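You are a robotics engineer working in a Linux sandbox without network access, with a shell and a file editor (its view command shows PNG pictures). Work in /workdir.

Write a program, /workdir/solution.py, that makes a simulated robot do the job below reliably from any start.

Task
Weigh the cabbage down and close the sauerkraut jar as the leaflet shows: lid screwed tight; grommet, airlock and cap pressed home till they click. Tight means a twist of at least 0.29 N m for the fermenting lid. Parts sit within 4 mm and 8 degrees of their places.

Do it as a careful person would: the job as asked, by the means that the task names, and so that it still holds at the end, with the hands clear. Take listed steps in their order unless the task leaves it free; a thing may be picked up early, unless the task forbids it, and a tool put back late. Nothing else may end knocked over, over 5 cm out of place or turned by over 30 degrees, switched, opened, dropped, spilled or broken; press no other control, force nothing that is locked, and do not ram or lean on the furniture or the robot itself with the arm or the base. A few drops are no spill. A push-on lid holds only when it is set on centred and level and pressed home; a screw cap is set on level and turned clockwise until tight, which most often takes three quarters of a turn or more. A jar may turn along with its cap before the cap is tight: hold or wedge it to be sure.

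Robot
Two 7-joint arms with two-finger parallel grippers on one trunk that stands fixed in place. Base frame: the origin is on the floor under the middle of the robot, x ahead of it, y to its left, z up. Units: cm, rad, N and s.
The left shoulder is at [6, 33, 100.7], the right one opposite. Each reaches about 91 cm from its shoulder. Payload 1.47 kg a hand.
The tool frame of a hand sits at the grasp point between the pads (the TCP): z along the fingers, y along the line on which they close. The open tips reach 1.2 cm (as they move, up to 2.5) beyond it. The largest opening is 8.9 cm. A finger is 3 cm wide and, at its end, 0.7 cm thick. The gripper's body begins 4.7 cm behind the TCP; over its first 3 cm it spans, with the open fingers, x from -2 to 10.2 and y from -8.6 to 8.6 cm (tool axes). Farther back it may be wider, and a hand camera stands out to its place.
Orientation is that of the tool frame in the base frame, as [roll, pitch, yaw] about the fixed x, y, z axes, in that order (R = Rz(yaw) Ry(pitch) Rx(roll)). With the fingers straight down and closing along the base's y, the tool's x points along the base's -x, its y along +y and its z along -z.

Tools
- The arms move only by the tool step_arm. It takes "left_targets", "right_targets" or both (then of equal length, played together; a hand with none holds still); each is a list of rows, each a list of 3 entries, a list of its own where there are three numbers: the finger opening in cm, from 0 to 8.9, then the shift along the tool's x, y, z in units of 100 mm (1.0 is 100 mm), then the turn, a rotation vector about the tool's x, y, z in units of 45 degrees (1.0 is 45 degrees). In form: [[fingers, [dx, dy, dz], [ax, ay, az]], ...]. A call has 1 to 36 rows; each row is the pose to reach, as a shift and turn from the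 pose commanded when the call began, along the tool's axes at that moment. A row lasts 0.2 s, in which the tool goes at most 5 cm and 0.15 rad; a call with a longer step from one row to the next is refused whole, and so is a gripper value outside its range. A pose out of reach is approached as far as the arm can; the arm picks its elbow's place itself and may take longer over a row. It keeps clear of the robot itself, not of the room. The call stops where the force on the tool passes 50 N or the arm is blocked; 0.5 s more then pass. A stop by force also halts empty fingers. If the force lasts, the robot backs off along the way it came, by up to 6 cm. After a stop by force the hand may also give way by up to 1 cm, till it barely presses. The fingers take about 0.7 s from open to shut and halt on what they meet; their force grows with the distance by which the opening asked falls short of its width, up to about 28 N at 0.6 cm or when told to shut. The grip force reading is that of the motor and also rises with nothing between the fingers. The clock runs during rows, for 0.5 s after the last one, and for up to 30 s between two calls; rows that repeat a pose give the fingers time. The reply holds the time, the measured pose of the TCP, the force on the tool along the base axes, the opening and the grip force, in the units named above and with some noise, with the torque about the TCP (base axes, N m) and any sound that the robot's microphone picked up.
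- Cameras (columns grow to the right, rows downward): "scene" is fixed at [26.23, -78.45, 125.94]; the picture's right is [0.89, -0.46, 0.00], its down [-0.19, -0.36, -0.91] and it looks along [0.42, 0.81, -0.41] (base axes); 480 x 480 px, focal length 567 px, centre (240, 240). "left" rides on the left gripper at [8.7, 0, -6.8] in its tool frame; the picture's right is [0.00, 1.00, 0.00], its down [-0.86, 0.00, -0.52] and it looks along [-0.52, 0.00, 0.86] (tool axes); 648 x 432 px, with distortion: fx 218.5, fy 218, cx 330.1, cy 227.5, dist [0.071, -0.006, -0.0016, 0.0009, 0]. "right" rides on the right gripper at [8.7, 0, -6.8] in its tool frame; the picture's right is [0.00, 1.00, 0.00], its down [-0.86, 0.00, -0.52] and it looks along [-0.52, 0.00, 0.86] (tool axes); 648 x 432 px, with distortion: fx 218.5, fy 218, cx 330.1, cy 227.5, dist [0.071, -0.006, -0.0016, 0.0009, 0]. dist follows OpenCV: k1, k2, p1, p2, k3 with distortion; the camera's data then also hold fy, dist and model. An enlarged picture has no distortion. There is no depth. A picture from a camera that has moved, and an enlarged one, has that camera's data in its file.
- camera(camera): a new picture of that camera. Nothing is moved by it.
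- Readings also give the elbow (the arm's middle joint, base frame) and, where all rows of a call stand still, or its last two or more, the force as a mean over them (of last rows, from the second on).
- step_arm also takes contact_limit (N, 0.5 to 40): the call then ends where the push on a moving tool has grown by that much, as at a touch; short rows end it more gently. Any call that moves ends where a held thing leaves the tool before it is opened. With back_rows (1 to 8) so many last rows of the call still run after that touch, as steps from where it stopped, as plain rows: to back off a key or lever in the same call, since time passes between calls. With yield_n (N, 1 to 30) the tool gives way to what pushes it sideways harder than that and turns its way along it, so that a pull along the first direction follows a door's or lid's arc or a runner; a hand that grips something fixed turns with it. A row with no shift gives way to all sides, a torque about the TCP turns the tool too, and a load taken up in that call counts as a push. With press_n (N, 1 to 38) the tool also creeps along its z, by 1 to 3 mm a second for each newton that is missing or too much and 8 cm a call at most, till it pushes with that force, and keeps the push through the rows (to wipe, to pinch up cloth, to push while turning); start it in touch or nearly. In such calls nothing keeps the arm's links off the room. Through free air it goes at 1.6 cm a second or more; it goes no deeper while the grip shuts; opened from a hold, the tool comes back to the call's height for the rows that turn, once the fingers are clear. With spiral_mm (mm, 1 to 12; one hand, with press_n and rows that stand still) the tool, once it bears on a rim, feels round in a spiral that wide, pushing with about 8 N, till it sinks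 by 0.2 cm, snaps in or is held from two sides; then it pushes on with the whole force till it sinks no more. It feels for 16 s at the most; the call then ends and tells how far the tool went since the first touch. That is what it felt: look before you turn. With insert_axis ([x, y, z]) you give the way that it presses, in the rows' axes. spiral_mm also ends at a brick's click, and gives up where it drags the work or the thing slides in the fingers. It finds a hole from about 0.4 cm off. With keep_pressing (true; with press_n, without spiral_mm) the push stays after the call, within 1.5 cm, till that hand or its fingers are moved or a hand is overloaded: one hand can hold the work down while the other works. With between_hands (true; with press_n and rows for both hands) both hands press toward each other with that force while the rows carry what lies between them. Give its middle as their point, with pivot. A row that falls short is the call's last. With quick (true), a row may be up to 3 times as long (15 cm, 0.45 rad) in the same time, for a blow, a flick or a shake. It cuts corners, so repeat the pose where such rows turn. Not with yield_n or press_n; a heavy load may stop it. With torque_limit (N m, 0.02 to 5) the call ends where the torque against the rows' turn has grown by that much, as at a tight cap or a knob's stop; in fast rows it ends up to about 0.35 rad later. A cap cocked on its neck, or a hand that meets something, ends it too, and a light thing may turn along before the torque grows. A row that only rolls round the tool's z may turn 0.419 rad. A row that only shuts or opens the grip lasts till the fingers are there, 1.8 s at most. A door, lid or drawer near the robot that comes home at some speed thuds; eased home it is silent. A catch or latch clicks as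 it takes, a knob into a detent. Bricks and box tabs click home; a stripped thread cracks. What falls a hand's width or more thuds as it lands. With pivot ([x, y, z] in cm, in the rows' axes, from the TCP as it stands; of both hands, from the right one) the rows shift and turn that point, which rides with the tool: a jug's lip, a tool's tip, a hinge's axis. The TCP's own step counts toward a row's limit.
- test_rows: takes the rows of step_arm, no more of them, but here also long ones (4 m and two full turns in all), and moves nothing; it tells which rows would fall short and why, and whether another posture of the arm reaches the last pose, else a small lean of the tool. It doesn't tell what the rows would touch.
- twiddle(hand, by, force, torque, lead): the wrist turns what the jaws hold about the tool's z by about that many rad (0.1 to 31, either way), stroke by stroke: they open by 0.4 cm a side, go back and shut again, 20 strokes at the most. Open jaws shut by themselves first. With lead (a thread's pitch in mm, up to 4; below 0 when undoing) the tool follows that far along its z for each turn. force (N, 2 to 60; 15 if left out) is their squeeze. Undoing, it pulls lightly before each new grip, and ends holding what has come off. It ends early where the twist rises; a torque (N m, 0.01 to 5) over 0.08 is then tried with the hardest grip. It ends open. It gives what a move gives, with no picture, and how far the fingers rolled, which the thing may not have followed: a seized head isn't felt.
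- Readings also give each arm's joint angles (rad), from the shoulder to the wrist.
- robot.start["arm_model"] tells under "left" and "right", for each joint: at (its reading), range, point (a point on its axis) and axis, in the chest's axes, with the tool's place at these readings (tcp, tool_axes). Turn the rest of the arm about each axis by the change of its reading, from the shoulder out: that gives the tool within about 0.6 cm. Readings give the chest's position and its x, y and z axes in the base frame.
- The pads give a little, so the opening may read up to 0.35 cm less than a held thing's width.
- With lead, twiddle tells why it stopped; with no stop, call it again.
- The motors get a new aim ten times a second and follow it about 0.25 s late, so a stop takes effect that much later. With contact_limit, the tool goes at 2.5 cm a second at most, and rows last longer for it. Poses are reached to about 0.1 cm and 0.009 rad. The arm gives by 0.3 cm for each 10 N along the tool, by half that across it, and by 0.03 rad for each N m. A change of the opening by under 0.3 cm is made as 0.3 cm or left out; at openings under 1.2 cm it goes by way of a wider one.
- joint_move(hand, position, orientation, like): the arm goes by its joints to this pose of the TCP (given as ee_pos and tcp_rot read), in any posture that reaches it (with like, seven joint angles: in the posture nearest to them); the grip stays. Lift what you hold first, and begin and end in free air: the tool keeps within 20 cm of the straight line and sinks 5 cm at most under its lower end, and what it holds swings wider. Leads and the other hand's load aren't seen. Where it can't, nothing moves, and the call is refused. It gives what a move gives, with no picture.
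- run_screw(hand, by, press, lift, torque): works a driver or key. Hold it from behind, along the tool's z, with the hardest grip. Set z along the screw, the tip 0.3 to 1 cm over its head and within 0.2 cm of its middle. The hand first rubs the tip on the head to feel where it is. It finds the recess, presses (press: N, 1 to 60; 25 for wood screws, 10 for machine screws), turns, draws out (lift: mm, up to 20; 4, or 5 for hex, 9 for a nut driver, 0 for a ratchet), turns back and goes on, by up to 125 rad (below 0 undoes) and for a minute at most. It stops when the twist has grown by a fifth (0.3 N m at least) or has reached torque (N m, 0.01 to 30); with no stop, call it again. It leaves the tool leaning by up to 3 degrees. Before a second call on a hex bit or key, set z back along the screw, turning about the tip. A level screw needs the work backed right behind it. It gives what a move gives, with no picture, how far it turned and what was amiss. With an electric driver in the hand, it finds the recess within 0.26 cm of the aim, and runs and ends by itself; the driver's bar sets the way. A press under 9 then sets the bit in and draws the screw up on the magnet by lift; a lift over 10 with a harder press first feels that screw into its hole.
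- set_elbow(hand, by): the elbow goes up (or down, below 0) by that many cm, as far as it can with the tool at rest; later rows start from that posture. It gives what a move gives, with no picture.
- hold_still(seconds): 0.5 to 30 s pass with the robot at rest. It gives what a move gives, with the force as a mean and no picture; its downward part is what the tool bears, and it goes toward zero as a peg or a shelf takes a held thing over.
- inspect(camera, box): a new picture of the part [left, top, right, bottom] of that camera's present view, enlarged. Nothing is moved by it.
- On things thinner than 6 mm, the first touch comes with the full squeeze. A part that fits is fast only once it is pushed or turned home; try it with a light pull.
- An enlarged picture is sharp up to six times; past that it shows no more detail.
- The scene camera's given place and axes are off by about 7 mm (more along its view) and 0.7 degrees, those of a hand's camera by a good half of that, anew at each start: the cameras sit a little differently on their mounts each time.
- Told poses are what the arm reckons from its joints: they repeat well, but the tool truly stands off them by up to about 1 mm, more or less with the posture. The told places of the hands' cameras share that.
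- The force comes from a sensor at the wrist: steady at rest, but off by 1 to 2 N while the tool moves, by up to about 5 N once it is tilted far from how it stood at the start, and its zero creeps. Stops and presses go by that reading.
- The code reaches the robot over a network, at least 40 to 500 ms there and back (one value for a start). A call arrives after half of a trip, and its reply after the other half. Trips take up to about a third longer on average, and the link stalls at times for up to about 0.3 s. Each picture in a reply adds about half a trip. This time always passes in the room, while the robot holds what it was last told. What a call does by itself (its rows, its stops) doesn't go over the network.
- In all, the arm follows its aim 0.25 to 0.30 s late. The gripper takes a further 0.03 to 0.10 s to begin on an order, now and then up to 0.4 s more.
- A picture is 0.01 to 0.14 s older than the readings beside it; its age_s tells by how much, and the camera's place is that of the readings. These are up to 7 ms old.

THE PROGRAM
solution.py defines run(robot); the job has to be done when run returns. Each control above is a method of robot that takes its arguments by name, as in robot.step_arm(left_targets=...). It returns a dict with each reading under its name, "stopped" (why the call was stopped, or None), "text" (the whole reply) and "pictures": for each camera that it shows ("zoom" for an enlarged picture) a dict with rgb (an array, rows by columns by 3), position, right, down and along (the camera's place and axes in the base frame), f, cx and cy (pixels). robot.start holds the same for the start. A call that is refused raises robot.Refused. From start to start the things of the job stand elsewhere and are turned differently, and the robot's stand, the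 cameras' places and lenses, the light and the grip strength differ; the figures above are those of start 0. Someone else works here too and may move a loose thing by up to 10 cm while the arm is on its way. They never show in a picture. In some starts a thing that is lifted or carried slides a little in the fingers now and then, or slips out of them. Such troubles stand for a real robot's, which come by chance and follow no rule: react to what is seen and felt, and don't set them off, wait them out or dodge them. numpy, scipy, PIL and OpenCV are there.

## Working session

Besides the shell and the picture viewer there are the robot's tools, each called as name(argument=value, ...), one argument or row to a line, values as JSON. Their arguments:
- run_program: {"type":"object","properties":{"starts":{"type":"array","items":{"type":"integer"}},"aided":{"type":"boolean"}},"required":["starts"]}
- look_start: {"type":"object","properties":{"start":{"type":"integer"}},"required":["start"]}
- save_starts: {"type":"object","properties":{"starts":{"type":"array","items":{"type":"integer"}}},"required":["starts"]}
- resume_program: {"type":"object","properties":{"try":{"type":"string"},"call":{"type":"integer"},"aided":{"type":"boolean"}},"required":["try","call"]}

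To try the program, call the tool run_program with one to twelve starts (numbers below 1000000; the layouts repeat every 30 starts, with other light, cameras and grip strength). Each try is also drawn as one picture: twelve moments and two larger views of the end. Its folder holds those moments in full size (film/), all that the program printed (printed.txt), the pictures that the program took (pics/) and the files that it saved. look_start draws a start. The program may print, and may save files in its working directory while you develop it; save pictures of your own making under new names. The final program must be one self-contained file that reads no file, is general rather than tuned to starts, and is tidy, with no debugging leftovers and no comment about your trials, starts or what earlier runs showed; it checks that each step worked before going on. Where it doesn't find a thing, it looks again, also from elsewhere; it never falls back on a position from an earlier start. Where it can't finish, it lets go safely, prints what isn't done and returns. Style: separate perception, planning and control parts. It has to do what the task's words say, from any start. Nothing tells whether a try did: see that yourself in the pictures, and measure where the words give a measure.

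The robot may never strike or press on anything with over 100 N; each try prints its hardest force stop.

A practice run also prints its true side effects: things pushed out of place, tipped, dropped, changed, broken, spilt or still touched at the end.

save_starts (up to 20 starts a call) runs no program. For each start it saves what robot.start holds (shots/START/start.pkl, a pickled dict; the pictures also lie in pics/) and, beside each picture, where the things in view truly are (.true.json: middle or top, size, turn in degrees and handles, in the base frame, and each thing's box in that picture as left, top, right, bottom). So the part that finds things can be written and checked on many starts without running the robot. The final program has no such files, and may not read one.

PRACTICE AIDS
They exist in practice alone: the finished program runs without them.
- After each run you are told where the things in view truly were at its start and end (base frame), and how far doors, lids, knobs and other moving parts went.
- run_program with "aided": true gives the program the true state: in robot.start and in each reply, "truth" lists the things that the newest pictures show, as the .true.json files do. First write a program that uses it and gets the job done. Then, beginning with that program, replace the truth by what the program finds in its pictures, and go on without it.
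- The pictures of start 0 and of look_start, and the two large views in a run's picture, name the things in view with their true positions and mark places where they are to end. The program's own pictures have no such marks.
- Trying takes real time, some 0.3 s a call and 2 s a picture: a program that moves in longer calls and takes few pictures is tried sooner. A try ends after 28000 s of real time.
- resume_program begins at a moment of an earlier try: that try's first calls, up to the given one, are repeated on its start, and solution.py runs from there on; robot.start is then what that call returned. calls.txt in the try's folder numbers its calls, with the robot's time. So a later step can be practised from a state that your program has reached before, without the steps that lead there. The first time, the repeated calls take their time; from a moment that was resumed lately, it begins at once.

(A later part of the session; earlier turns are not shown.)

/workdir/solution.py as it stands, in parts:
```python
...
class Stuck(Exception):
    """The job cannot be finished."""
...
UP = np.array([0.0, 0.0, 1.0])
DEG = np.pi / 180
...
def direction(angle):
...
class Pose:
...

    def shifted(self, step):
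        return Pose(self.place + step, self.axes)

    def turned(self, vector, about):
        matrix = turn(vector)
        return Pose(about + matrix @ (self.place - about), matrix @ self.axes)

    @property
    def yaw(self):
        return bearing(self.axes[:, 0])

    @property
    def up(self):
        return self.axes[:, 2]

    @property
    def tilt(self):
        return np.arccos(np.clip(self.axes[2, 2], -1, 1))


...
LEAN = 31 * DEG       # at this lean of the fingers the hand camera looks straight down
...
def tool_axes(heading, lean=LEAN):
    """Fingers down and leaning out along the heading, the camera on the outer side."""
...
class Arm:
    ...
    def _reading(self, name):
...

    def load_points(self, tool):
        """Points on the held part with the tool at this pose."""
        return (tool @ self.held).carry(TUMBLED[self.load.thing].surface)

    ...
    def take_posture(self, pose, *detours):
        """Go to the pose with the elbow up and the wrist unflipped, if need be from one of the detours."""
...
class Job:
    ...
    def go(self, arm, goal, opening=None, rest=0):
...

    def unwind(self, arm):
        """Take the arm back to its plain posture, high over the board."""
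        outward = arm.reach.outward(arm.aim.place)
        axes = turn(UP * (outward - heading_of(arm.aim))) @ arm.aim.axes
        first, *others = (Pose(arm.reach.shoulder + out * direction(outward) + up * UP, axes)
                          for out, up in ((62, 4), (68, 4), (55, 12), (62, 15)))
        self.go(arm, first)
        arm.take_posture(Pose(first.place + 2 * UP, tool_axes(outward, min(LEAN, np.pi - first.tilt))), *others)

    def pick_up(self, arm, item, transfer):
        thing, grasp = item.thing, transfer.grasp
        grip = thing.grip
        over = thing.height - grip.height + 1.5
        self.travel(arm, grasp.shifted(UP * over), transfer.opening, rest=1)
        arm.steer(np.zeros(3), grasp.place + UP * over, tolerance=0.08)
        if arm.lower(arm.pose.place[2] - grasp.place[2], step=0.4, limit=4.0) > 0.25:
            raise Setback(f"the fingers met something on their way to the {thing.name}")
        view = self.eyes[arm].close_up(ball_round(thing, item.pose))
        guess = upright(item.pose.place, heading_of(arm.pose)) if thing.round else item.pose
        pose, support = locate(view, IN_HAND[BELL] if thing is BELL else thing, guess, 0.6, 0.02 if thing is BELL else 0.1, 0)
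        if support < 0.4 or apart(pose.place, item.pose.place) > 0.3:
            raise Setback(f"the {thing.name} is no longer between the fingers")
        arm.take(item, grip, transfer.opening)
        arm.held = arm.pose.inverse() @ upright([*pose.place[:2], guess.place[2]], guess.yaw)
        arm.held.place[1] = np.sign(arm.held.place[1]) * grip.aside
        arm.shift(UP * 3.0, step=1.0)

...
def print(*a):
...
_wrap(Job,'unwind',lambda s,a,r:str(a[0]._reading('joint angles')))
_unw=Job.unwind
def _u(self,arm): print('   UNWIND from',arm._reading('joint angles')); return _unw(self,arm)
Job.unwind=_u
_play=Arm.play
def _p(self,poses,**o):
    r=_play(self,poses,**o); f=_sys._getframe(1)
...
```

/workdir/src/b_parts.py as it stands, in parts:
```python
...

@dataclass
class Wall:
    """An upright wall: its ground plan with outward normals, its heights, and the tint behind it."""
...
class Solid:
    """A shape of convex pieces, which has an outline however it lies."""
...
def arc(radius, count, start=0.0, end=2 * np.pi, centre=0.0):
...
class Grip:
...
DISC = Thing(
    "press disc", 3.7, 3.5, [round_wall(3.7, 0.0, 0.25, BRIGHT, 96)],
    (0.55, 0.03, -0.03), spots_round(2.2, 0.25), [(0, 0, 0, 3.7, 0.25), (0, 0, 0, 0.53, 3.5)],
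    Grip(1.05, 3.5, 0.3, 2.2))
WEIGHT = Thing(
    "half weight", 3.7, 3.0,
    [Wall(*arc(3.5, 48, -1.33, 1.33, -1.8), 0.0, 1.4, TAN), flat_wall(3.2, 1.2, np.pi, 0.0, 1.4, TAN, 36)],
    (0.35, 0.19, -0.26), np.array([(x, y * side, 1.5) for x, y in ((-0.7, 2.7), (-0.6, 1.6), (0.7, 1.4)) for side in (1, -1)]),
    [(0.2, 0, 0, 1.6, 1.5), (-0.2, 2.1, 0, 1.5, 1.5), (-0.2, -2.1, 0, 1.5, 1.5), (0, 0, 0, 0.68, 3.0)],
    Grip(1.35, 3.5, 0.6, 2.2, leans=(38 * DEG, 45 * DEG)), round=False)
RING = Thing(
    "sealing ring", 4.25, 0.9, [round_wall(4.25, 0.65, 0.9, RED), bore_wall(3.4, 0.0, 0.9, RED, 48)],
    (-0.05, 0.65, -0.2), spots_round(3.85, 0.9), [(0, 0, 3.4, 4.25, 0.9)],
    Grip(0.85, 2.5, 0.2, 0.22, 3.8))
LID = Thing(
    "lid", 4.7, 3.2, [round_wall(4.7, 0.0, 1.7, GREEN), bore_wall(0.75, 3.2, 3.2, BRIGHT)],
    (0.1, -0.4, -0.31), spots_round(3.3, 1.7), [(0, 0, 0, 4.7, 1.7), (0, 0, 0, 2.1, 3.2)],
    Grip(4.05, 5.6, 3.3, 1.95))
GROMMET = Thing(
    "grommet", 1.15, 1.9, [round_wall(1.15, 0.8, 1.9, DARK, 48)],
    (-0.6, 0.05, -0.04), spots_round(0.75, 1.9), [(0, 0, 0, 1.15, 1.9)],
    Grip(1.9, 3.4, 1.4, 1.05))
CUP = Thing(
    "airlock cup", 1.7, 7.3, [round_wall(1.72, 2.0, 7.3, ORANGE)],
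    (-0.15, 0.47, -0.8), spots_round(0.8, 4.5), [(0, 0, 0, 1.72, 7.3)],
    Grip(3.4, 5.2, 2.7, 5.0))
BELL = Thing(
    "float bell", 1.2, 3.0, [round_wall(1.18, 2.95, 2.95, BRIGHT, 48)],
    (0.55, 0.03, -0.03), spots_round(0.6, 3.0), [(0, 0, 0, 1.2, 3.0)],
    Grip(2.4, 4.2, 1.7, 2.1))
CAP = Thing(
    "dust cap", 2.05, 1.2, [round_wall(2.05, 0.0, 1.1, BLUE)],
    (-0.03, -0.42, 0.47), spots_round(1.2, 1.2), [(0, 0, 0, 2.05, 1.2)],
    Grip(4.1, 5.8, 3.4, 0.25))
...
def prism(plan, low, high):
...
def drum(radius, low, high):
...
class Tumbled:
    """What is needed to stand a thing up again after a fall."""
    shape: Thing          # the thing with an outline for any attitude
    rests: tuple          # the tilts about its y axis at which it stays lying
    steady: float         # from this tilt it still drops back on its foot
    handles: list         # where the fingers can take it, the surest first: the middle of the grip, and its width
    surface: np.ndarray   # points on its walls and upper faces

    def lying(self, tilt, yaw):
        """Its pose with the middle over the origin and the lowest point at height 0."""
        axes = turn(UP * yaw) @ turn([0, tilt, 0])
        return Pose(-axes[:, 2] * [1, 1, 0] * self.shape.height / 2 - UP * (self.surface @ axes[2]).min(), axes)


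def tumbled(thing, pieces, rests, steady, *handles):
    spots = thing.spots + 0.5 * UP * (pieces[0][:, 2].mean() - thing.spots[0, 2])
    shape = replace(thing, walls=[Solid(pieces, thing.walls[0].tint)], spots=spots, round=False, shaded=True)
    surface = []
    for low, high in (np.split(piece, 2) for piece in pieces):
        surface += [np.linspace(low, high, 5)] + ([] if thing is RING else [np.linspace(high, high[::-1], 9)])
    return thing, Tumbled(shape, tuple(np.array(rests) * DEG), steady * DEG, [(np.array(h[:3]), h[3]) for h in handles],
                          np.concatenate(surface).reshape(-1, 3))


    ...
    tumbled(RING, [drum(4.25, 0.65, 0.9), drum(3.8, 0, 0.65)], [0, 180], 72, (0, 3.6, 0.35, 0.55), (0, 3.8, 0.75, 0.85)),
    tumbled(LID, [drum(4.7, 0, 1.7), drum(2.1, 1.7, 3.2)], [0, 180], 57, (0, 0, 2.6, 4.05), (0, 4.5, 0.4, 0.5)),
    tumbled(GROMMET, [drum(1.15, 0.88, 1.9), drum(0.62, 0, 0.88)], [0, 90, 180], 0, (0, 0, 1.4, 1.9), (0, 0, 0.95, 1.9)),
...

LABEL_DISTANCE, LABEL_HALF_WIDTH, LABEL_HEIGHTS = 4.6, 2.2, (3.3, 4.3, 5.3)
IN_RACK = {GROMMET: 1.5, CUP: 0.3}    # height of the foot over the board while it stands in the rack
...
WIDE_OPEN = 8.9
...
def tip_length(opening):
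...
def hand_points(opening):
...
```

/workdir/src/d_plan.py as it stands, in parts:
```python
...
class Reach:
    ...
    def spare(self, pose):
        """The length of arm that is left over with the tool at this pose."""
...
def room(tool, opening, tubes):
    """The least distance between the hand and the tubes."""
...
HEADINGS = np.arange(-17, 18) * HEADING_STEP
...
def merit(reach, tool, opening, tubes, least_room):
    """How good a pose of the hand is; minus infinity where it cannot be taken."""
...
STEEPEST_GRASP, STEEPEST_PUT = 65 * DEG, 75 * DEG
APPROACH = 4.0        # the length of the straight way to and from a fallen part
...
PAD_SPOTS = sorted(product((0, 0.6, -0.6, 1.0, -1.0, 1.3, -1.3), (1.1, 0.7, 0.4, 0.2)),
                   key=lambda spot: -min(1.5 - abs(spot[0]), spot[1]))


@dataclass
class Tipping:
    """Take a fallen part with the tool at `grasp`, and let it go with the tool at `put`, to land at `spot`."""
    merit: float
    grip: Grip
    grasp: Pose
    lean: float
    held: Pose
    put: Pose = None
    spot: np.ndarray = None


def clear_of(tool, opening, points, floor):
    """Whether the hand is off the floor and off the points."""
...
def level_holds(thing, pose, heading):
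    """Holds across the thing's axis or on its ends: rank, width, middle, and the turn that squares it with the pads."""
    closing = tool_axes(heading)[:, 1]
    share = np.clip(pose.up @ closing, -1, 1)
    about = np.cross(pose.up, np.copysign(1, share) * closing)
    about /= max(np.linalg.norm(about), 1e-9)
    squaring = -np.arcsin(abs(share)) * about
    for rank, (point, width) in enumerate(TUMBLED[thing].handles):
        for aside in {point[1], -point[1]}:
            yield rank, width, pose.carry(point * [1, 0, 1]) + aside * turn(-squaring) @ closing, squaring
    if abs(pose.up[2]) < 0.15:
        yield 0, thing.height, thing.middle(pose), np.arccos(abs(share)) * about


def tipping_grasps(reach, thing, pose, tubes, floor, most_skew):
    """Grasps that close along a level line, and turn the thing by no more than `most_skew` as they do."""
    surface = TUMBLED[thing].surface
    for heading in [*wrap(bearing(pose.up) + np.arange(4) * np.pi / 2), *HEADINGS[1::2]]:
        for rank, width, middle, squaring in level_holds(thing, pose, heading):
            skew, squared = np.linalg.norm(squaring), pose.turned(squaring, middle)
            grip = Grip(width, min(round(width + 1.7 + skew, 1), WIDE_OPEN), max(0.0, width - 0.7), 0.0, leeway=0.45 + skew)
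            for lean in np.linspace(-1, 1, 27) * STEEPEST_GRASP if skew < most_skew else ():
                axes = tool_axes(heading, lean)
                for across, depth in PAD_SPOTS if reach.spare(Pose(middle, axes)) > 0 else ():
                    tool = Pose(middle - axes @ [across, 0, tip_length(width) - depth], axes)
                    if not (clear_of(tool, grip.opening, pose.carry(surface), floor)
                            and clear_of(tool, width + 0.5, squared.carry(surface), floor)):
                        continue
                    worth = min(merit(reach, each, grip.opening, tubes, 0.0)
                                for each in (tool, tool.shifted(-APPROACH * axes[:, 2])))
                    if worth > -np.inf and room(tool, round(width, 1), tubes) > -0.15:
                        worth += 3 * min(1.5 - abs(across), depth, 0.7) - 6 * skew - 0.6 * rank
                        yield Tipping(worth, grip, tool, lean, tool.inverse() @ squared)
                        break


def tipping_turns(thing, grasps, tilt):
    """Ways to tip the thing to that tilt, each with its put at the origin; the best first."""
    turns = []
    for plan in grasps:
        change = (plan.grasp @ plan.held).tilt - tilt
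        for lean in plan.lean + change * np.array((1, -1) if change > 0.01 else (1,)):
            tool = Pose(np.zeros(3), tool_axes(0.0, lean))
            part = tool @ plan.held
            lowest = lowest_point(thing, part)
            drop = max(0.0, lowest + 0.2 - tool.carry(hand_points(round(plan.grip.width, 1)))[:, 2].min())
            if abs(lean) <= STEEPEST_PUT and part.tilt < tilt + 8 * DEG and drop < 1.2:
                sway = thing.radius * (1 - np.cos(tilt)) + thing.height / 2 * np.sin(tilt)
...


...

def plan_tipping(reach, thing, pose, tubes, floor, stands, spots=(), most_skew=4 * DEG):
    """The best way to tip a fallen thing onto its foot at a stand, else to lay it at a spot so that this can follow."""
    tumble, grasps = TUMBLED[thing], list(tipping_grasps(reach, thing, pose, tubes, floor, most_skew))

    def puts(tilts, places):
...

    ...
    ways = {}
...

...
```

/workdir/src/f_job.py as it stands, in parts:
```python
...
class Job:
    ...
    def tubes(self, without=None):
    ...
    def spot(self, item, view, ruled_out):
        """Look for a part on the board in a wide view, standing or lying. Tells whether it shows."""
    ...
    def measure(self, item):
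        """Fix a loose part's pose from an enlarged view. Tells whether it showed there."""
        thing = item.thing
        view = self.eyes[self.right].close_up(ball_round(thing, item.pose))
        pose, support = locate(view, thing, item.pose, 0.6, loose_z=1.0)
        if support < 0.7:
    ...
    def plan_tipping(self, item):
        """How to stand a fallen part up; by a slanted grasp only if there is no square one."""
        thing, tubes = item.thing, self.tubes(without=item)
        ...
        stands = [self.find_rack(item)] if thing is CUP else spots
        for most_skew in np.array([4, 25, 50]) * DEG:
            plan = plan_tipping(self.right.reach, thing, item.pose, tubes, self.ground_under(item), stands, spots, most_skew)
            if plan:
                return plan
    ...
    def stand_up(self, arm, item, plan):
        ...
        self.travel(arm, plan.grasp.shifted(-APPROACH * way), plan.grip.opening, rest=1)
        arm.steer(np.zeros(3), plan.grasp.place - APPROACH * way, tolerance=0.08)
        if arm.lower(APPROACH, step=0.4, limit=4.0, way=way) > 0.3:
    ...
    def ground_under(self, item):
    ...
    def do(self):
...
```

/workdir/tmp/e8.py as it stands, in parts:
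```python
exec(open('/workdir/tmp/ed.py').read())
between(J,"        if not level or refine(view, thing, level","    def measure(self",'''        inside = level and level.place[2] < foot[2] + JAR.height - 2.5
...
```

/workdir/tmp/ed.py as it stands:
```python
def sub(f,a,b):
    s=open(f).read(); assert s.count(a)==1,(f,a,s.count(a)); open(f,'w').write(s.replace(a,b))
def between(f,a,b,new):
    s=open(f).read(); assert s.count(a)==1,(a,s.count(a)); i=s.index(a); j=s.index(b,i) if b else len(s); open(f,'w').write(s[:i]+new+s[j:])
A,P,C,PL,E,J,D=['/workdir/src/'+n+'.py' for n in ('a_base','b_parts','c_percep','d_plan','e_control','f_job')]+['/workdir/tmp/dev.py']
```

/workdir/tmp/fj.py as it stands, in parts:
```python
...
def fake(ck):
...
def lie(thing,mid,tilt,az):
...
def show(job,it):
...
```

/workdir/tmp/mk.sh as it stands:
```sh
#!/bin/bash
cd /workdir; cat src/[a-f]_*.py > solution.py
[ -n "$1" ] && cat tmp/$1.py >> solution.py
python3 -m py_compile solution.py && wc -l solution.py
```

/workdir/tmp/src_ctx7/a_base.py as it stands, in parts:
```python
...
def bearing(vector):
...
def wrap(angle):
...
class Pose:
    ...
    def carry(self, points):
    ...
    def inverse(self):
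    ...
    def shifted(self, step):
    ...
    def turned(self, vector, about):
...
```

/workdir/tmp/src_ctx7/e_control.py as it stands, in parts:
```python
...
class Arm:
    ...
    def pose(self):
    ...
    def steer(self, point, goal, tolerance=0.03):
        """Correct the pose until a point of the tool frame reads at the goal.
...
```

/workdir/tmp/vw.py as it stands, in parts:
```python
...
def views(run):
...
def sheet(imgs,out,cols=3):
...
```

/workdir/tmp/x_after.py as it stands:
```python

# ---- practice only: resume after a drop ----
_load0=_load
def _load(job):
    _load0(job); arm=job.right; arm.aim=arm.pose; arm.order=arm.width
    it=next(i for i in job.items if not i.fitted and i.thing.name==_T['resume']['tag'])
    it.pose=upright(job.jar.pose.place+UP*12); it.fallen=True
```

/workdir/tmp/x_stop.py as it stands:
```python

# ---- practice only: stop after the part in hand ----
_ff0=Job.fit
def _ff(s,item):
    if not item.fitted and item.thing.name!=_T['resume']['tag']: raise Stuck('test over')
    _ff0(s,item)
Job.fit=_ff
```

```bash
cd /workdir; python3 - <<'E'
exec(open('tmp/ed.py').read())
between(J,"    def unwind(self","    def pick_up(",'''    def unwind(self, arm):
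        """Take the arm back to its plain posture, high over the board.

        A wrist that is straightened on a straight way may flip, so it stays bent as it is till then."""
        outward = arm.reach.outward(arm.aim.place)
        axes = tool_axes(outward, LEAN if arm.wrist_bend > 0 else 95 * DEG)
        first, *others = (Pose(arm.reach.shoulder + out * direction(outward) + up * UP, axes)
                          for out, up in ((62, 4), (68, 4), (55, 12), (62, 15)))
        self.go(arm, first)
        arm.take_posture(Pose(first.place + 2 * UP, tool_axes(outward)), *others)

''')
between(E,"    @property\n    def wound_up","    def load_points",'''    @property
    def wrist_bend(self):
        return self._reading("joint angles")[5]

    @property
    def wound_up(self):
        """Whether forearm or upper arm have rolled, or the wrist is bent back, so far that the arm's reach suffers."""
        return np.abs(self._reading("joint angles")[[2, 4]]).max() > 1.35 or self.wrist_bend < -0.6

''')
sub(D,"_unw=Job.unwind\n","_unw=Job.unwind\n_tp=Arm.take_posture\ndef _tp2(s,*a): print('   posture from',s._reading('joint angles')); return _tp(s,*a)\nArm.take_posture=_tp2\n")
E
tmp/mk.sh dev; cat tmp/x_stop.py tmp/x_over.py >> solution.py; cat >> solution.py <<'E'
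def _no(s): raise Stuck('test over')
Job.tighten_lid=_no
E
```

```text
2157 solution.py
```

resume_program(
  try="054_start67",
  call=155,
  aided=true,
)

```text
start 67: the program ran to its end; ended at 743 s after 190 calls; force stops 0; side effects: none; picture: runs/064_start67/film.png
truly, at the start (base frame, cm): press disc middle [62.5, 3.5, 76.7], turned -90.0 degrees; half weight middle [62.5, 12.4, 76.5], turned -90.0 degrees; half weight middle [73.0, 12.4, 76.5], turned -90.0 degrees; sealing ring middle [62.5, -7.6, 75.4], turned -90.0 degrees; float bell middle [60.0, -29.0, 76.5], turned -90.0 degrees; fermenting lid middle [62.5, -19.8, 76.6], turned -90.0 degrees; rubber grommet middle [74.0, -25.0, 77.4], turned -90.0 degrees; airlock cup middle [74.0, -30.8, 78.9], turned -90.0 degrees; dust cap middle [66.5, -31.2, 75.6], turned -90.0 degrees
truly, at the end (base frame, cm): press disc middle [81.5, -9.0, 85.3], turned -90.0 degrees; half weight middle [81.5, -6.9, 85.4], turned 93.0 degrees; half weight middle [81.6, -11.2, 85.4], turned -90.0 degrees; sealing ring middle [81.4, -8.9, 87.3], turned -87.0 degrees; float bell middle [60.0, -29.0, 76.5], turned -90.0 degrees; fermenting lid middle [81.5, -9.0, 88.5], turned -174.0 degrees; rubber grommet middle [74.0, -25.0, 77.4], turned -90.0 degrees; airlock cup middle [74.0, -30.8, 78.9], turned -90.0 degrees; dust cap middle [66.5, -31.2, 75.6], turned -90.0 degrees; slate slab middle [73.5, -9.0, 75.7], turned -90.0 degrees; sauerkraut jar middle [81.5, -9.0, 81.3], turned -90.0 degrees
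Not finished: test over. Not fitted: grommet, airlock cup, float bell, dust cap.
```

```bash
cd /workdir; sed -n '3,70p' runs/064_start67/log.txt | sed 's/right hand out of reach, approached as far as the arm can//' | grep "STUDY\|TIP\|take\|Try\|misfit\|short\|block\|UNW\|posture\|REF" | cut -c1-150
```

```text
   UNWIND from [ 0.    0.56  0.13  2.44 -0.21 -0.79 -0.05]
   posture from [ 0.07  0.5   0.19  2.28  0.   -1.28 -0.09]
   [35] STUDY lid mid [ 68.21 -12.28  76.63] tilt 179.6 az -28 score 0.98 open 0.00 err [ 0.11 -0.18  0.03] Ttilt 180
   TIP lid 180->57 w 0.5 h 100 lean -50 -> h 30 lean 73 spot [67.59 -0.84 74.98] drop 0.73 merit 1.5 cpu 13.4
   [39] take w 0.48 f 26.2 q [ 0.61  1.01  0.01  1.15 -0.78  1.49 -0.85]
   UNWIND from [ 0.03  1.13  0.67  2.01  0.03 -1.13 -0.62]
   posture from [-0.19  0.69  0.89  2.29 -0.03 -1.28 -0.51]
   [60] STUDY lid mid [64.78  4.09 76.64] tilt 179.6 az -20 score 0.95 open 0.00 err [ 0.08 -0.11  0.04] Ttilt 180
   TIP lid 180->57 w 0.5 h -100 lean -50 -> h 30 lean 73 spot [67.59 -0.84 74.98] drop 0.42 merit 2.9 cpu 7.9
   [64] take w 0.48 f 26.0 q [0.35 0.9  0.01 1.41 1.25 0.76 1.17]
   UNWIND from [ 1.35  1.4  -1.03  2.02  0.01 -1.08  1.09]
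   posture from [ 1.54  1.1  -1.33  2.29  0.03 -1.27  1.04]
   [86] STUDY lid mid [63.76  3.07 76.64] tilt 179.1 az -30 score 0.87 open 0.00 err [ 0.06 -0.13  0.04] Ttilt 180
   TIP lid 179->57 w 0.5 h -100 lean -50 -> h 30 lean 73 spot [67.59 -0.84 74.98] drop 0.32 merit 3.2 cpu 9.2
   [91] take w 0.48 f 26.2 q [0.34 0.85 0.01 1.49 1.28 0.75 1.12]
   UNWIND from [ 1.29  1.32 -0.94  2.02  0.03 -1.08  0.96]
   posture from [ 1.5   0.99 -1.24  2.29  0.04 -1.27  0.89]
   [114] STUDY lid mid [65.26  6.5  76.64] tilt 179.3 az -57 score 0.92 open 0.00 err [ 0.16 -0.1   0.04] Ttilt 180
   TIP lid 179->58 w 0.5 h 140 lean -50 -> h 30 lean 72 spot [67.59 -0.84 74.98] drop 0.09 merit 4.1 cpu 7.3
   [118] take w 0.48 f 26.4 q [ 0.82  0.91  0.01  1.36 -1.02  1.12 -1.02]
   UNWIND from [-0.06  1.2   0.8   2.    0.05 -1.12 -0.78]
   posture from [-0.3   0.8   1.06  2.29 -0.02 -1.27 -0.67]
   [139] STUDY lid mid [61.28  7.35 76.62] tilt 179.3 az -21 score 0.91 open 0.00 err [ 0.18 -0.15  0.02] Ttilt 180
   TIP lid 179->57 w 0.5 h -80 lean -50 -> h 30 lean 73 spot [67.59 -0.84 74.98] drop 0.30 merit 3.3 cpu 8.6
   [143] take w 0.48 f 25.6 q [0.33 1.02 0.08 1.18 0.98 1.01 1.18]
      [145] [': row 13 (row 13: the arm is stretched; short by 0.2 cm and 0.07 rad)'] z 82.43
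   UNWIND from [ 1.27  0.94 -0.72  1.93  0.15 -0.38  1.18]
   posture from [ 1.67  0.79 -1.25  2.23  0.37 -0.48  0.99]
   UNWIND from [ 0.64  0.97 -0.1   2.01  0.03 -1.1   0.09]
   posture from [ 0.68  0.5  -0.16  2.28 -0.01 -1.29  0.08]
   [169] STUDY lid mid [64.86  0.64 76.64] tilt 0.5 az 102 score 0.98 open 0.00 err [ 0.16 -0.16  0.04] Ttilt 0
   [189] misfit      lid     [81.56 -9.17 86.94] s 1.00 d [-0.04 -0.06 -0.  ] tilt 0.0 err [ 0.06 -0.17  0.04] Ttilt 0
```

```bash
cd /workdir; python3 - <<'E'
exec(open('tmp/ed.py').read())
sub(P,"[0, 180], 57, (0, 0, 2.6","[0, 180], 63, (0, 0, 2.6")
E
grep -n -B6 -A14 "left the tool" runs/047_start36/log.txt | cut -c1-165; ls runs/047_start36/ck*; grep -h -A8 "DRILL drop half" runs/0{48,51,54}*/log.txt | grep "DRILL\|STUDY" | cut -c1-140
cat > tmp/t54.py <<'E'
exec(open('/workdir/tmp/vw.py').read())
V=views('047_start36'); ns=[k for k,v in V.items() if v['who']=='study'][-4:]
print([t for t in V[ns[0]]['truth'] if t['name'] in('half weight','press disc')])
sheet([cv2.resize(np.array(Image.open(V[k]['file']).convert('RGB')),(480,320)) for k in ns],'/workdir/tmp/a.png',2)
E
python3 tmp/t54.py
```

```text
37-   [84] lower left 0.60 foot [62.08 11.15 74.91]
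38-   [89] measure      weight [62.07 11.11 75.06] s 1.00 d [ 0.02 -0.    0.14] tilt 0.0 yaw 19.3 err [0.   0.09 0.06] Ttilt 0 Tyaw 19.0
39-   [93] pick_up      weight [62.14 11.07 74.95] s 1.00 d [ 0.07 -0.04  0.03] tilt 0.0 yaw 19.3 err [ 0.08  0.05 -0.05] Ttilt 0 Tyaw 19.0
40-   [95] pick_up h -11->60 lean 38 goal [81.56 -7.13 83.75] merit 3.5 w 1.27 f 21.8 q [-0.53 -0.36  0.54]
41-   [97] HELD         weight [ 80.67 -10.72  89.44] s 0.86 d [ 0.01  0.01 -0.03] tilt 0.2 yaw 88.4 err [-0.03  0.03  0.13] Ttilt 1 Tyaw 88.0
42-   [97] measure_bas jar     [81.5  -9.04 74.9 ] s 0.74 d [-0.06 -0.03 -0.  ] tilt 0.0 err [-0.    0.06 -0.1 ] Ttilt 0
43:      [98] ['stopped in row 5 (right hand): the held thing left the tool'] z 94.23
44-Trying again: the half weight slipped out of the fingers.
45-   [101] misfit       weight [81.3  -7.53 83.91] s 0.52 d [-0.2  -0.37  0.16] tilt 0.0 yaw 95.4 err [-0.32 -0.08  0.01] Ttilt 90 Tyaw 5.0
46-The half weight does not sit right yet.
47-   [113] STUDY half weight mid [81.53 -7.19 85.61] tilt 89.7 az 95 score 0.69 open 0.00 err [-0.02  0.02 -0.04] Ttilt 90 Tyaw 5.0
48-Not finished: the half weight has fallen where the hand cannot take it. Not fitted: half weight, sealing ring, lid, grommet, airlock cup, float bell, dust cap.
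49-cpu 35 s
runs/047_start36/ck_26_press_disc.pkl
runs/047_start36/ck_46_half_weight.pkl
runs/047_start36/ck_68_half_weight.pkl
   [59] DRILL drop half weight at [77.11 -1.54 89.06]
   [73] STUDY half weight mid [76.27  1.16 76.45] tilt 0.8 az -89 score 0.88 open 0.00 err [-0.06  0.11 -0.05] Ttilt 0 Tyaw -95.0
   [54] DRILL drop half weight at [ 79.96 -10.35  89.25]
   [70] STUDY half weight mid [ 80.82 -10.82  85.29] tilt 88.5 az -105 score 0.33 open 0.00 err [ 0.27 -0.02  0.14] Ttilt 90 Tyaw 165.0
   [88] STUDY half weight mid [ 74.78 -27.64  77.32] tilt 1.2 az 103 score 0.24 open 0.00 err [ -6.07 -16.84  -8.09] Ttilt 90 Tyaw 165.0
   [107] STUDY half weight mid [ 73.85 -25.98  75.99] tilt 91.8 az 0 score 0.43 open 0.00 err [ -6.74 -15.18  -9.16] Ttilt 90 Tyaw 165.0
   [62] DRILL drop half weight at [76.88 -5.12 89.09]
   [80] STUDY half weight mid [75.27 -2.21 76.47] tilt 0.2 az -149 score 0.82 open 0.00 err [-0.07  0.14 -0.03] Ttilt 0 Tyaw -98.0
   [128] DRILL drop half weight at [61.84 10.92 76.97]
   [144] STUDY half weight mid [61.69 10.83 76.47] tilt 3.2 az -144 score 0.87 open 0.00 err [-0.12 -0.01 -0.02] Ttilt 0 Tyaw 41.0
   [58] DRILL drop half weight at [74.67  7.38 79.59]
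   [72] STUDY half weight mid [73.62 10.93 76.43] tilt 0.1 az 107 score 0.85 open 0.00 err [ 0.04  0.08 -0.07] Ttilt 0 Tyaw -86.0
   [101] DRILL drop half weight at [62.57 12.57 76.95]
   [113] STUDY half weight mid [62.47 12.82 76.4 ] tilt 1.0 az -71 score 0.86 open 0.00 err [-0.01  0.07 -0.11] Ttilt 0 Tyaw -87.0
   [57] DRILL drop half weight at [76.    3.16 85.63]
   [71] STUDY half weight mid [74.97  6.4  76.56] tilt 1.6 az -67 score 0.74 open 0.00 err [ 0.15 -0.05  0.05] Ttilt 0 Tyaw -94.0
   [111] DRILL drop half weight at [66.19  6.94 76.06]
   [123] STUDY half weight mid [66.16  6.95 76.54] tilt 0.8 az 71 score 0.97 open 0.00 err [0.15 0.   0.04] Ttilt 0 Tyaw 38.0
[{'name': 'press disc', 'centre': [81.5, -9.3, 85.3], 'size': [7.4, 7.4, 3.5], 'yaw': -91.0, 'tilt': 0, 'foot_top_z': [83.6, 87.1]}, {'name': 'half weight', 'centre': [81.6, -7.2, 85.4], 'size': [2.9, 7.0, 3.0], 'yaw': 5.0, 'tilt': 90, 'foot_top_z': [83.3, 87.5]}, {'name': 'half weight', 'centre': [81.5, -11.4, 85.4], 'size': [2.9, 7.0, 3.0], 'yaw': -90.0, 'tilt': 0, 'foot_top_z': [83.9, 86.9]}]
```

View /workdir/tmp/a.png

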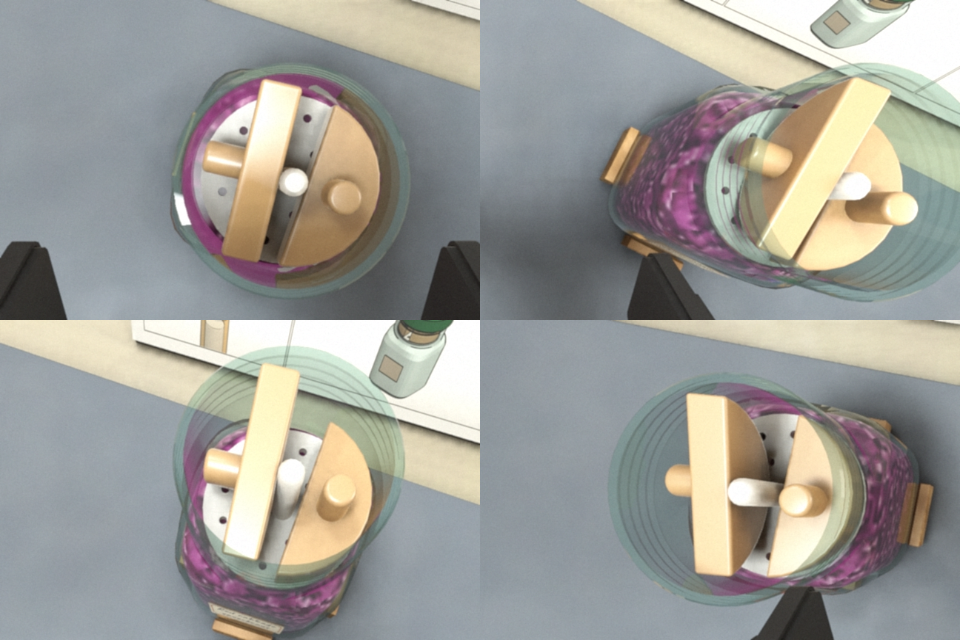

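```bash
cd /workdir; python3 - <<'E'
exec(open('tmp/ed.py').read())
sub(P,"""    surface: np.ndarray   # points on its walls and upper faces
""","""    faces: list           # the same for grips along its axis
    surface: np.ndarray   # points on its walls and upper faces
""")
between(P,"def tumbled(","LABEL_DISTANCE,",'''def tumbled(thing, pieces, rests, steady, handles, faces=()):
    spots = thing.spots + 0.5 * UP * (pieces[0][:, 2].mean() - thing.spots[0, 2])
    shape = replace(thing, walls=[Solid(pieces, thing.walls[0].tint)], spots=spots, round=False, shaded=True)
    handles, faces = ([(np.array(grip[:3]), grip[3]) for grip in grips]
                      for grips in (handles, [(0, 0, thing.height / 2, thing.height), *faces]))
    surface = []
    for low, high in (np.split(piece, 2) for piece in pieces):
        surface += [np.linspace(low, high, 5)] + ([] if thing is RING else [np.linspace(high, high[::-1], 9)])
    surface = np.concatenate(surface).reshape(-1, 3)
    return thing, Tumbled(shape, tuple(np.array(rests) * DEG), steady * DEG, handles, faces, surface)


TUMBLED = dict([
    tumbled(DISC, [drum(3.7, 0, 0.25), drum(0.53, 0.25, 3.5)], [0, 136], 45, [(0, 0, 2.3, 1.05), (0, 0, 0.12, 7.4)]),
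    tumbled(WEIGHT, [prism(arc(3.5, 36, -1.42, 1.42, -1.8)[0], 0, 1.42), drum(0.6, 1.42, 3.0)], [0, 90, 126, -90], 30,
            [(0, 0, 2.3, 1.35), (-1.1, 0, 0.75, 6.9)],
            [(-1.0, y * side, 0.71, 1.42) for y in (0.9, 1.2, 1.5, 1.8) for side in (1, -1)]),
    tumbled(RING, [drum(4.25, 0.65, 0.9), drum(3.8, 0, 0.65)], [0, 180], 72, [(0, 3.6, 0.35, 0.55), (0, 3.8, 0.75, 0.85)]),
    tumbled(LID, [drum(4.7, 0, 1.7), drum(2.1, 1.7, 3.2)], [0, 180], 63, [(0, 0, 2.6, 4.05), (0, 4.5, 0.4, 0.5)]),
    tumbled(GROMMET, [drum(1.15, 0.88, 1.9), drum(0.62, 0, 0.88)], [0, 90, 180], 0, [(0, 0, z, 1.9) for z in (1.4, 0.95)]),
    tumbled(CUP, [drum(1.68, 2.05, 7.3), drum(0.38, 0, 2.05)], [0, 90, 180], 0, [(0, 0, z, 3.4) for z in (5.0, 6.3, 3.0)]),
    tumbled(BELL, [drum(1.2, 0, 3.0)], [0, 90, 180], 0, [(0, 0, z, 2.4) for z in (1.5, 2.3, 0.7)]),
    tumbled(CAP, [drum(2.05, 0, 1.2)], [0, 90, 180], 35, [(0, 0, 0.6, 4.1)])])

''')
sub(PL,'''    """Take a fallen part with the tool at `grasp`, and let it go with the tool at `put`, to land at `spot`."""
    merit: float
    grip: Grip
    grasp: Pose
''','''    """Come along `way`, take a fallen part with the tool at `grasp`, and let it go at `put`, to land at `spot`."""
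    merit: float
    grip: Grip
    grasp: Pose
    way: np.ndarray
''')
sub(PL,'''    if abs(pose.up[2]) < 0.15:
        yield 0, thing.height, thing.middle(pose), np.arccos(abs(share)) * about
''','''    for point, width in TUMBLED[thing].faces if abs(pose.up[2]) < 0.2 else ():
        yield 0, width, pose.carry(point), np.arccos(abs(share)) * about
''')
between(PL,"def tipping_grasps","def tipping_turns",'''def approach(reach, tool, opening, tubes):
    """The merit and direction of a free way to the grasp: along the fingers, else from above."""
    for way in (tool.up, -UP):
        worth = min(merit(reach, tool.shifted(-back * APPROACH * way), opening, tubes, 0.0) for back in (0, 0.15, 0.4, 1))
        if worth > -np.inf:
            break
    return worth, way


def tipping_grasps(reach, thing, pose, tubes, floor, most_skew, play):
    """Grasps that close by `play` along a level line, and turn the thing by no more than `most_skew` as they do."""
    surface = TUMBLED[thing].surface
    for heading in [*wrap(bearing(pose.up) + np.arange(4) * np.pi / 2), *HEADINGS[1::2]]:
        for rank, width, middle, squaring in level_holds(thing, pose, heading):
            skew, squared = np.linalg.norm(squaring), pose.turned(squaring, middle)
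            grip = Grip(width, min(round(width + play + skew, 1), WIDE_OPEN), max(0.0, width - 0.7), 0.0, leeway=0.45 + skew)
            for lean in np.linspace(-1, 1, 27) * STEEPEST_GRASP if skew < most_skew else ():
                axes = tool_axes(heading, lean)
                for across, depth in PAD_SPOTS if reach.spare(Pose(middle, axes)) > 0 else ():
                    tool = Pose(middle - axes @ [across, 0, tip_length(width) - depth], axes)
                    if not (clear_of(tool, grip.opening, pose.carry(surface), floor)
                            and clear_of(tool, width + 0.5, squared.carry(surface), floor)
                            and room(tool, round(width, 1), tubes) > -0.15):
                        continue
                    worth, way = approach(reach, tool, grip.opening, tubes)
                    if worth > -np.inf:
                        worth += 3 * min(1.5 - abs(across), depth, 0.7) - 6 * skew - 0.6 * rank
                        yield Tipping(worth, grip, tool, way, lean, tool.inverse() @ squared)
                        break


''')
sub(PL,"stands, spots=(), most_skew=4 * DEG):","stands, spots=(), care=GRASP_KINDS[0]):")
sub(PL,"tubes, floor, most_skew))\n","tubes, floor, *care))\n")
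sub(PL,'''@dataclass
class Tipping:''','''# How far a grasp may be askew, and how much wider than the part the fingers open for it; the surest first.
GRASP_KINDS = [(4 * DEG, 1.7), (25 * DEG, 1.7), (12 * DEG, 0.5), (50 * DEG, 1.7)]


@dataclass
class Tipping:''')
sub(PL,"key=lambda spot: -min(1.5 - abs(spot[0]), spot[1]))\n\n\n#","key=lambda spot: -min(1.5 - abs(spot[0]), spot[1]))\n#")
sub(J,'''by a slanted grasp only if there is no square one."""''','''by a slanted or narrow grasp only if there is no better one."""''')
sub(J,'''        for most_skew in np.array([4, 25, 50]) * DEG:
            plan = plan_tipping(self.right.reach, thing, item.pose, tubes, self.ground_under(item), stands, spots, most_skew)
''','''        for kind in GRASP_KINDS:
            plan = plan_tipping(self.right.reach, thing, item.pose, tubes, self.ground_under(item), stands, spots, kind)
''')
sub(PL,"care=GRASP_KINDS","kind=GRASP_KINDS"); sub(PL,"*care","*kind")
sub(J,"        thing = item.thing\n        way = plan.grasp.up\n","        thing, way = item.thing, plan.way\n")
sub(J,"        arm.steer(np.zeros(3), plan.grasp.place - APPROACH * way, tolerance=0.08)","        arm.steer(np.zeros(3), plan.grasp.place - APPROACH * way, tolerance=0.05)")
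sub('tmp/x_over.py',"4*DEG)","4*DEG,1.7)")
E
cat > tmp/t55.py <<'E'
exec(open('/workdir/tmp/fj.py').read())
job=fake('/workdir/runs/047_start36/ck_68_*.pkl'); it=next(w for w in job.weights if not w.fitted); it.fallen=True
print(job.jar.pose.place,job.disc.pose.place)
for mid,tilt,az in [((81.53,-7.19,85.61),89.7,95),((81.53,-7.0,85.5),90,90),((81.53,-7.3,85.5),84,80)]:
    it.pose=lie(WEIGHT,mid,tilt,az); r=show(job,it)
    if r: print('   ',r.held.place,r.way,r.grip.opening,'corner',r.grasp.carry(hand_points(1.4))[:,2].min(),'top',it.pose.carry(TUMBLED[WEIGHT].surface)[:,2].max(),room(r.grasp,r.grip.opening,job.tubes(without=it)))
E
python3 tmp/t55.py
```

```text
[81.56 -9.01 74.9 ] [81.42 -9.08 83.5 ]
half weight mid [81.53 -7.19 85.61] tilt 90 az 95: ->90 w 1.42 skew 15 h 20 lean 65 -> h 90 lean 65 spot [62.07 11.19 74.92] merit -1.4 cpu 26.2
    [-2.59  0.71  2.  ] [ 0.85  0.31 -0.42] 3.4 corner 86.34031698306714 top 86.74773187362196 0.0012862061222449483
half weight mid [81.53 -7.   85.5 ] tilt 90 az 90: ->90 w 1.42 skew 0 h 0 lean 40 -> h 90 lean 40 spot [67.07  2.19 74.92] merit 1.0 cpu 50.9
    [-2.86  0.71  2.39] [ 0.64  0.   -0.77] 1.9 corner 86.21869093410328 top 86.63816635243123 0.04966147906557161
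half weight mid [81.53 -7.3  85.5 ] tilt 84 az 80: ->90 w 1.42 skew 12 h -20 lean 35 -> h 90 lean 29 spot [67.07  2.19 74.92] merit 0.0 cpu 21.6
    [-1.15  0.71  3.73] [ 0.54 -0.2  -0.82] 3.3 corner 86.13388776427946 top 86.62356908100287 0.09789283717687569
```

```bash
cd /workdir; python3 - <<'E'
exec(open('tmp/ed.py').read())
sub(PL,"[(4 * DEG, 1.7), (25 * DEG, 1.7), (12 * DEG, 0.5), (50 * DEG, 1.7)]","[(4 * DEG, 1.7), (8 * DEG, 0.5), (25 * DEG, 1.7), (50 * DEG, 1.7)]")
E
python3 tmp/t55.py; tmp/mk.sh dev; cat tmp/x_after.py tmp/x_stop.py >> solution.py; cp runs/047_start36/ck_68_half_weight.pkl tmp/resume.pkl
```

```text
[81.56 -9.01 74.9 ] [81.42 -9.08 83.5 ]
half weight mid [81.53 -7.19 85.61] tilt 90 az 95: ->90 w 1.42 skew 0 h 5 lean 50 -> h 90 lean 50 spot [67.07  2.19 74.92] merit 1.3 cpu 21.5
    [-2.73  0.71  1.69] [ 0.76  0.07 -0.64] 1.9 corner 85.9660963731257 top 86.74773187362196 0.02957539526403652
half weight mid [81.53 -7.   85.5 ] tilt 90 az 90: ->90 w 1.42 skew 0 h 0 lean 40 -> h 90 lean 40 spot [67.07  2.19 74.92] merit 1.0 cpu 27.3
    [-2.86  0.71  2.39] [ 0.64  0.   -0.77] 1.9 corner 86.21869093410328 top 86.63816635243123 0.04966147906557161
half weight mid [81.53 -7.3  85.5 ] tilt 84 az 80: ->90 w 1.42 skew 6 h -10 lean 45 -> h 90 lean 39 spot [67.07  2.19 74.92] merit 0.9 cpu 12.4
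    [-2.98  0.71  1.63] [-0. -0. -1.] 2.0 corner 85.77597046395799 top 86.62356908100287 0.001673551749565405
2171 solution.py
```

resume_program(
  try="047_start36",
  call=99,
  aided=true,
)

```text
start 36: the program ran to its end; ended at 415 s after 91 calls; force stops 0; side effects: none; picture: runs/065_start36/film.png
truly, at the start (base frame, cm): press disc middle [62.5, 3.5, 76.7], turned -90.0 degrees; half weight middle [62.5, 12.4, 76.5], turned -90.0 degrees; half weight middle [73.0, 12.4, 76.5], turned -90.0 degrees; sealing ring middle [62.5, -7.6, 75.4], turned -90.0 degrees; float bell middle [60.0, -29.0, 76.5], turned -90.0 degrees; fermenting lid middle [62.5, -19.8, 76.6], turned -90.0 degrees; rubber grommet middle [74.0, -25.0, 77.4], turned -90.0 degrees; airlock cup middle [74.0, -30.8, 78.9], turned -90.0 degrees; dust cap middle [66.5, -31.2, 75.6], turned -90.0 degrees
truly, at the end (base frame, cm): press disc middle [81.5, -9.3, 85.3], turned -90.0 degrees; half weight middle [81.5, -7.0, 85.4], turned 89.0 degrees; half weight middle [81.5, -11.4, 85.4], turned -90.0 degrees; sealing ring middle [62.5, -7.6, 75.4], turned -90.0 degrees; float bell middle [60.0, -29.0, 76.5], turned -90.0 degrees; fermenting lid middle [62.5, -19.8, 76.6], turned -90.0 degrees; rubber grommet middle [74.0, -25.0, 77.4], turned -90.0 degrees; airlock cup middle [74.0, -30.8, 78.9], turned -90.0 degrees; dust cap middle [66.5, -31.2, 75.6], turned -90.0 degrees; slate slab middle [73.5, -9.0, 75.7], turned -90.0 degrees; sauerkraut jar middle [81.5, -9.1, 81.3], turned -89.0 degrees
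Not finished: test over. Not fitted: sealing ring, lid, grommet, airlock cup, float bell, dust cap.
```

```bash
cd /workdir; cat > tmp/lg.sh <<'E'
#!/bin/bash
sed 's/right hand out of reach, approached as far as the arm can//' /workdir/runs/$1*/log.txt | grep "STUDY\|TIP\|take\|Try\|misfit\|short\|block\|REF\|DRILL\|left the\|Not fin\|^The$2" | sed 's/  */ /g' | cut -c1-135
E
chmod +x tmp/lg.sh; tmp/lg.sh 065 '\|lower'
```

```text
 [10] STUDY half weight mid [81.54 -7.15 85.53] tilt 91.5 az 95 score 0.75 open 0.00 err [-0.01 0.05 -0.12] Ttilt 90 Tyaw 5.0
 TIP half weight 90->23 w 6.9 h 0 lean 45 -> h 150 lean -22 spot [62.07 11.19 74.92] drop 0.02 merit 6.1 cpu 4.7
 TIP half weight 92->90 w 1.42 h 5 lean 40 -> h 90 lean 38 spot [67.07 2.19 74.92] drop 0.00 merit 0.8 cpu 10.9
 [15] take w 1.51 f 18.3 q [ 0.35 0.86 -0.03 1.28 -0.41 0.35 0.59]
 [21] lower left 0.17 foot [68.63 2.2 76.65]
 [33] STUDY half weight mid [67.18 2.58 76.64] tilt 89.4 az -179 score 0.80 open 0.00 err [-0.02 0.05 -0.11] Ttilt 90 Tyaw -90.0
 TIP half weight 89->23 w 1.35 h 1 lean 20 -> h -70 lean -47 spot [62.07 11.19 74.92] drop 0.00 merit 6.2 cpu 4.1
 [36] take w 1.27 f 16.7 q [ 0.72 0.79 -0.17 1.56 -0.15 0.52 0.72]
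 [39] [': row 1 (row 1: the arm is stretched; short by 0.5 cm and 0.07 rad)'] z 81.29
 [40] [': row 3 (row 3: the arm is stretched; short by 0.2 cm and 0.07 rad)'] z 81.24
 [49] lower left 0.20 foot [62. 11.45 75.63]
 [52] [': row 11 (row 11: the arm is stretched; short by 0.1 cm and 0.087 rad)'] z 82.47
 [65] STUDY half weight mid [61.97 11.61 76.45] tilt 1.4 az 111 score 0.87 open 0.00 err [ 0.06 0.04 -0.05] Ttilt 0 Tyaw 117.0
 [82] lower left -0.01 foot [81.43 -7.19 84.1 ]
 [86] misfit weight [81.5 -7.22 83.88] s 1.00 d [-0. -0. 0.13] tilt 0.0 yaw 89.4 err [ 0. 0.03 -0.02] Ttilt 0 Tyaw 89.0
 [88] misfit weight [81.52 -7.24 83.91] s 1.00 d [ 0.01 -0.02 0.16] tilt 0.0 yaw 89.3 err [0.02 0.01 0.01] Ttilt 0 Tyaw 89.0
 [90] misfit weight [ 81.54 -11.25 83.52] s 1.00 d [ 0.04 -0.43 -0.23] tilt 0.0 yaw -90.5 err [ 0.04 -0.1 -0.38] Ttilt 0 Tyaw -90.0
Not finished: test over. Not fitted: sealing ring, lid, grommet, airlock cup, float bell, dust cap.
```

```bash
cd /workdir
tmp/mk.sh dev; cat tmp/x_slip.py >> solution.py; cat tmp/an2.py | head -30
```

```text
2171 solution.py
"""what followed each drop"""
import sys,glob,re
for d in sorted(glob.glob(f'/workdir/runs/{sys.argv[1]}*')):
    L=open(d+'/log.txt').read().split('\n'); out=[]; on=False
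    for l in L:
        if 'DRILL' in l or 'left the tool' in l: on=True; out.append('\n  '+re.sub(r' +',' ',l).strip()[:70]+':')
        elif l.startswith('== fit'): on=False
        elif l.startswith(('Not fin','The hand could','Traceback')): out.append('\n  !! '+l[:l.find('Not fitted')])
        elif on:
            if 'STUDY' in l: out.append(' S(%s sc%s T%s)'%(re.search(r'mid (\[.*?\] tilt \S+)',l)[1].replace('  ',' '),re.search(r'score (\S+)',l)[1],(re.search(r'Ttilt (\S+)',l) or [0,'?'])[1]))
            elif ' TIP ' in l: out.append(' TIP'+re.search(r' (\d+->\d+)',l)[1])
            elif 'pick_up h' in l: out.append(' pick')
            elif l.startswith('Trying') and 'slipped' not in l: out.append(' {'+l[14:44]+'}')
            elif l.startswith('The') and 'lid is tight' not in l and 'closed' not in l: out.append(' {'+('caught' if 'caught' in l else 'nosit')+'}')
            elif 'UNWIND' in l: out.append(' U')
            elif 'REFUSED' in l or 'leant' in l: out.append(' REF/LEANT')
    print('##',d.split('/')[-1],''.join(out))
```

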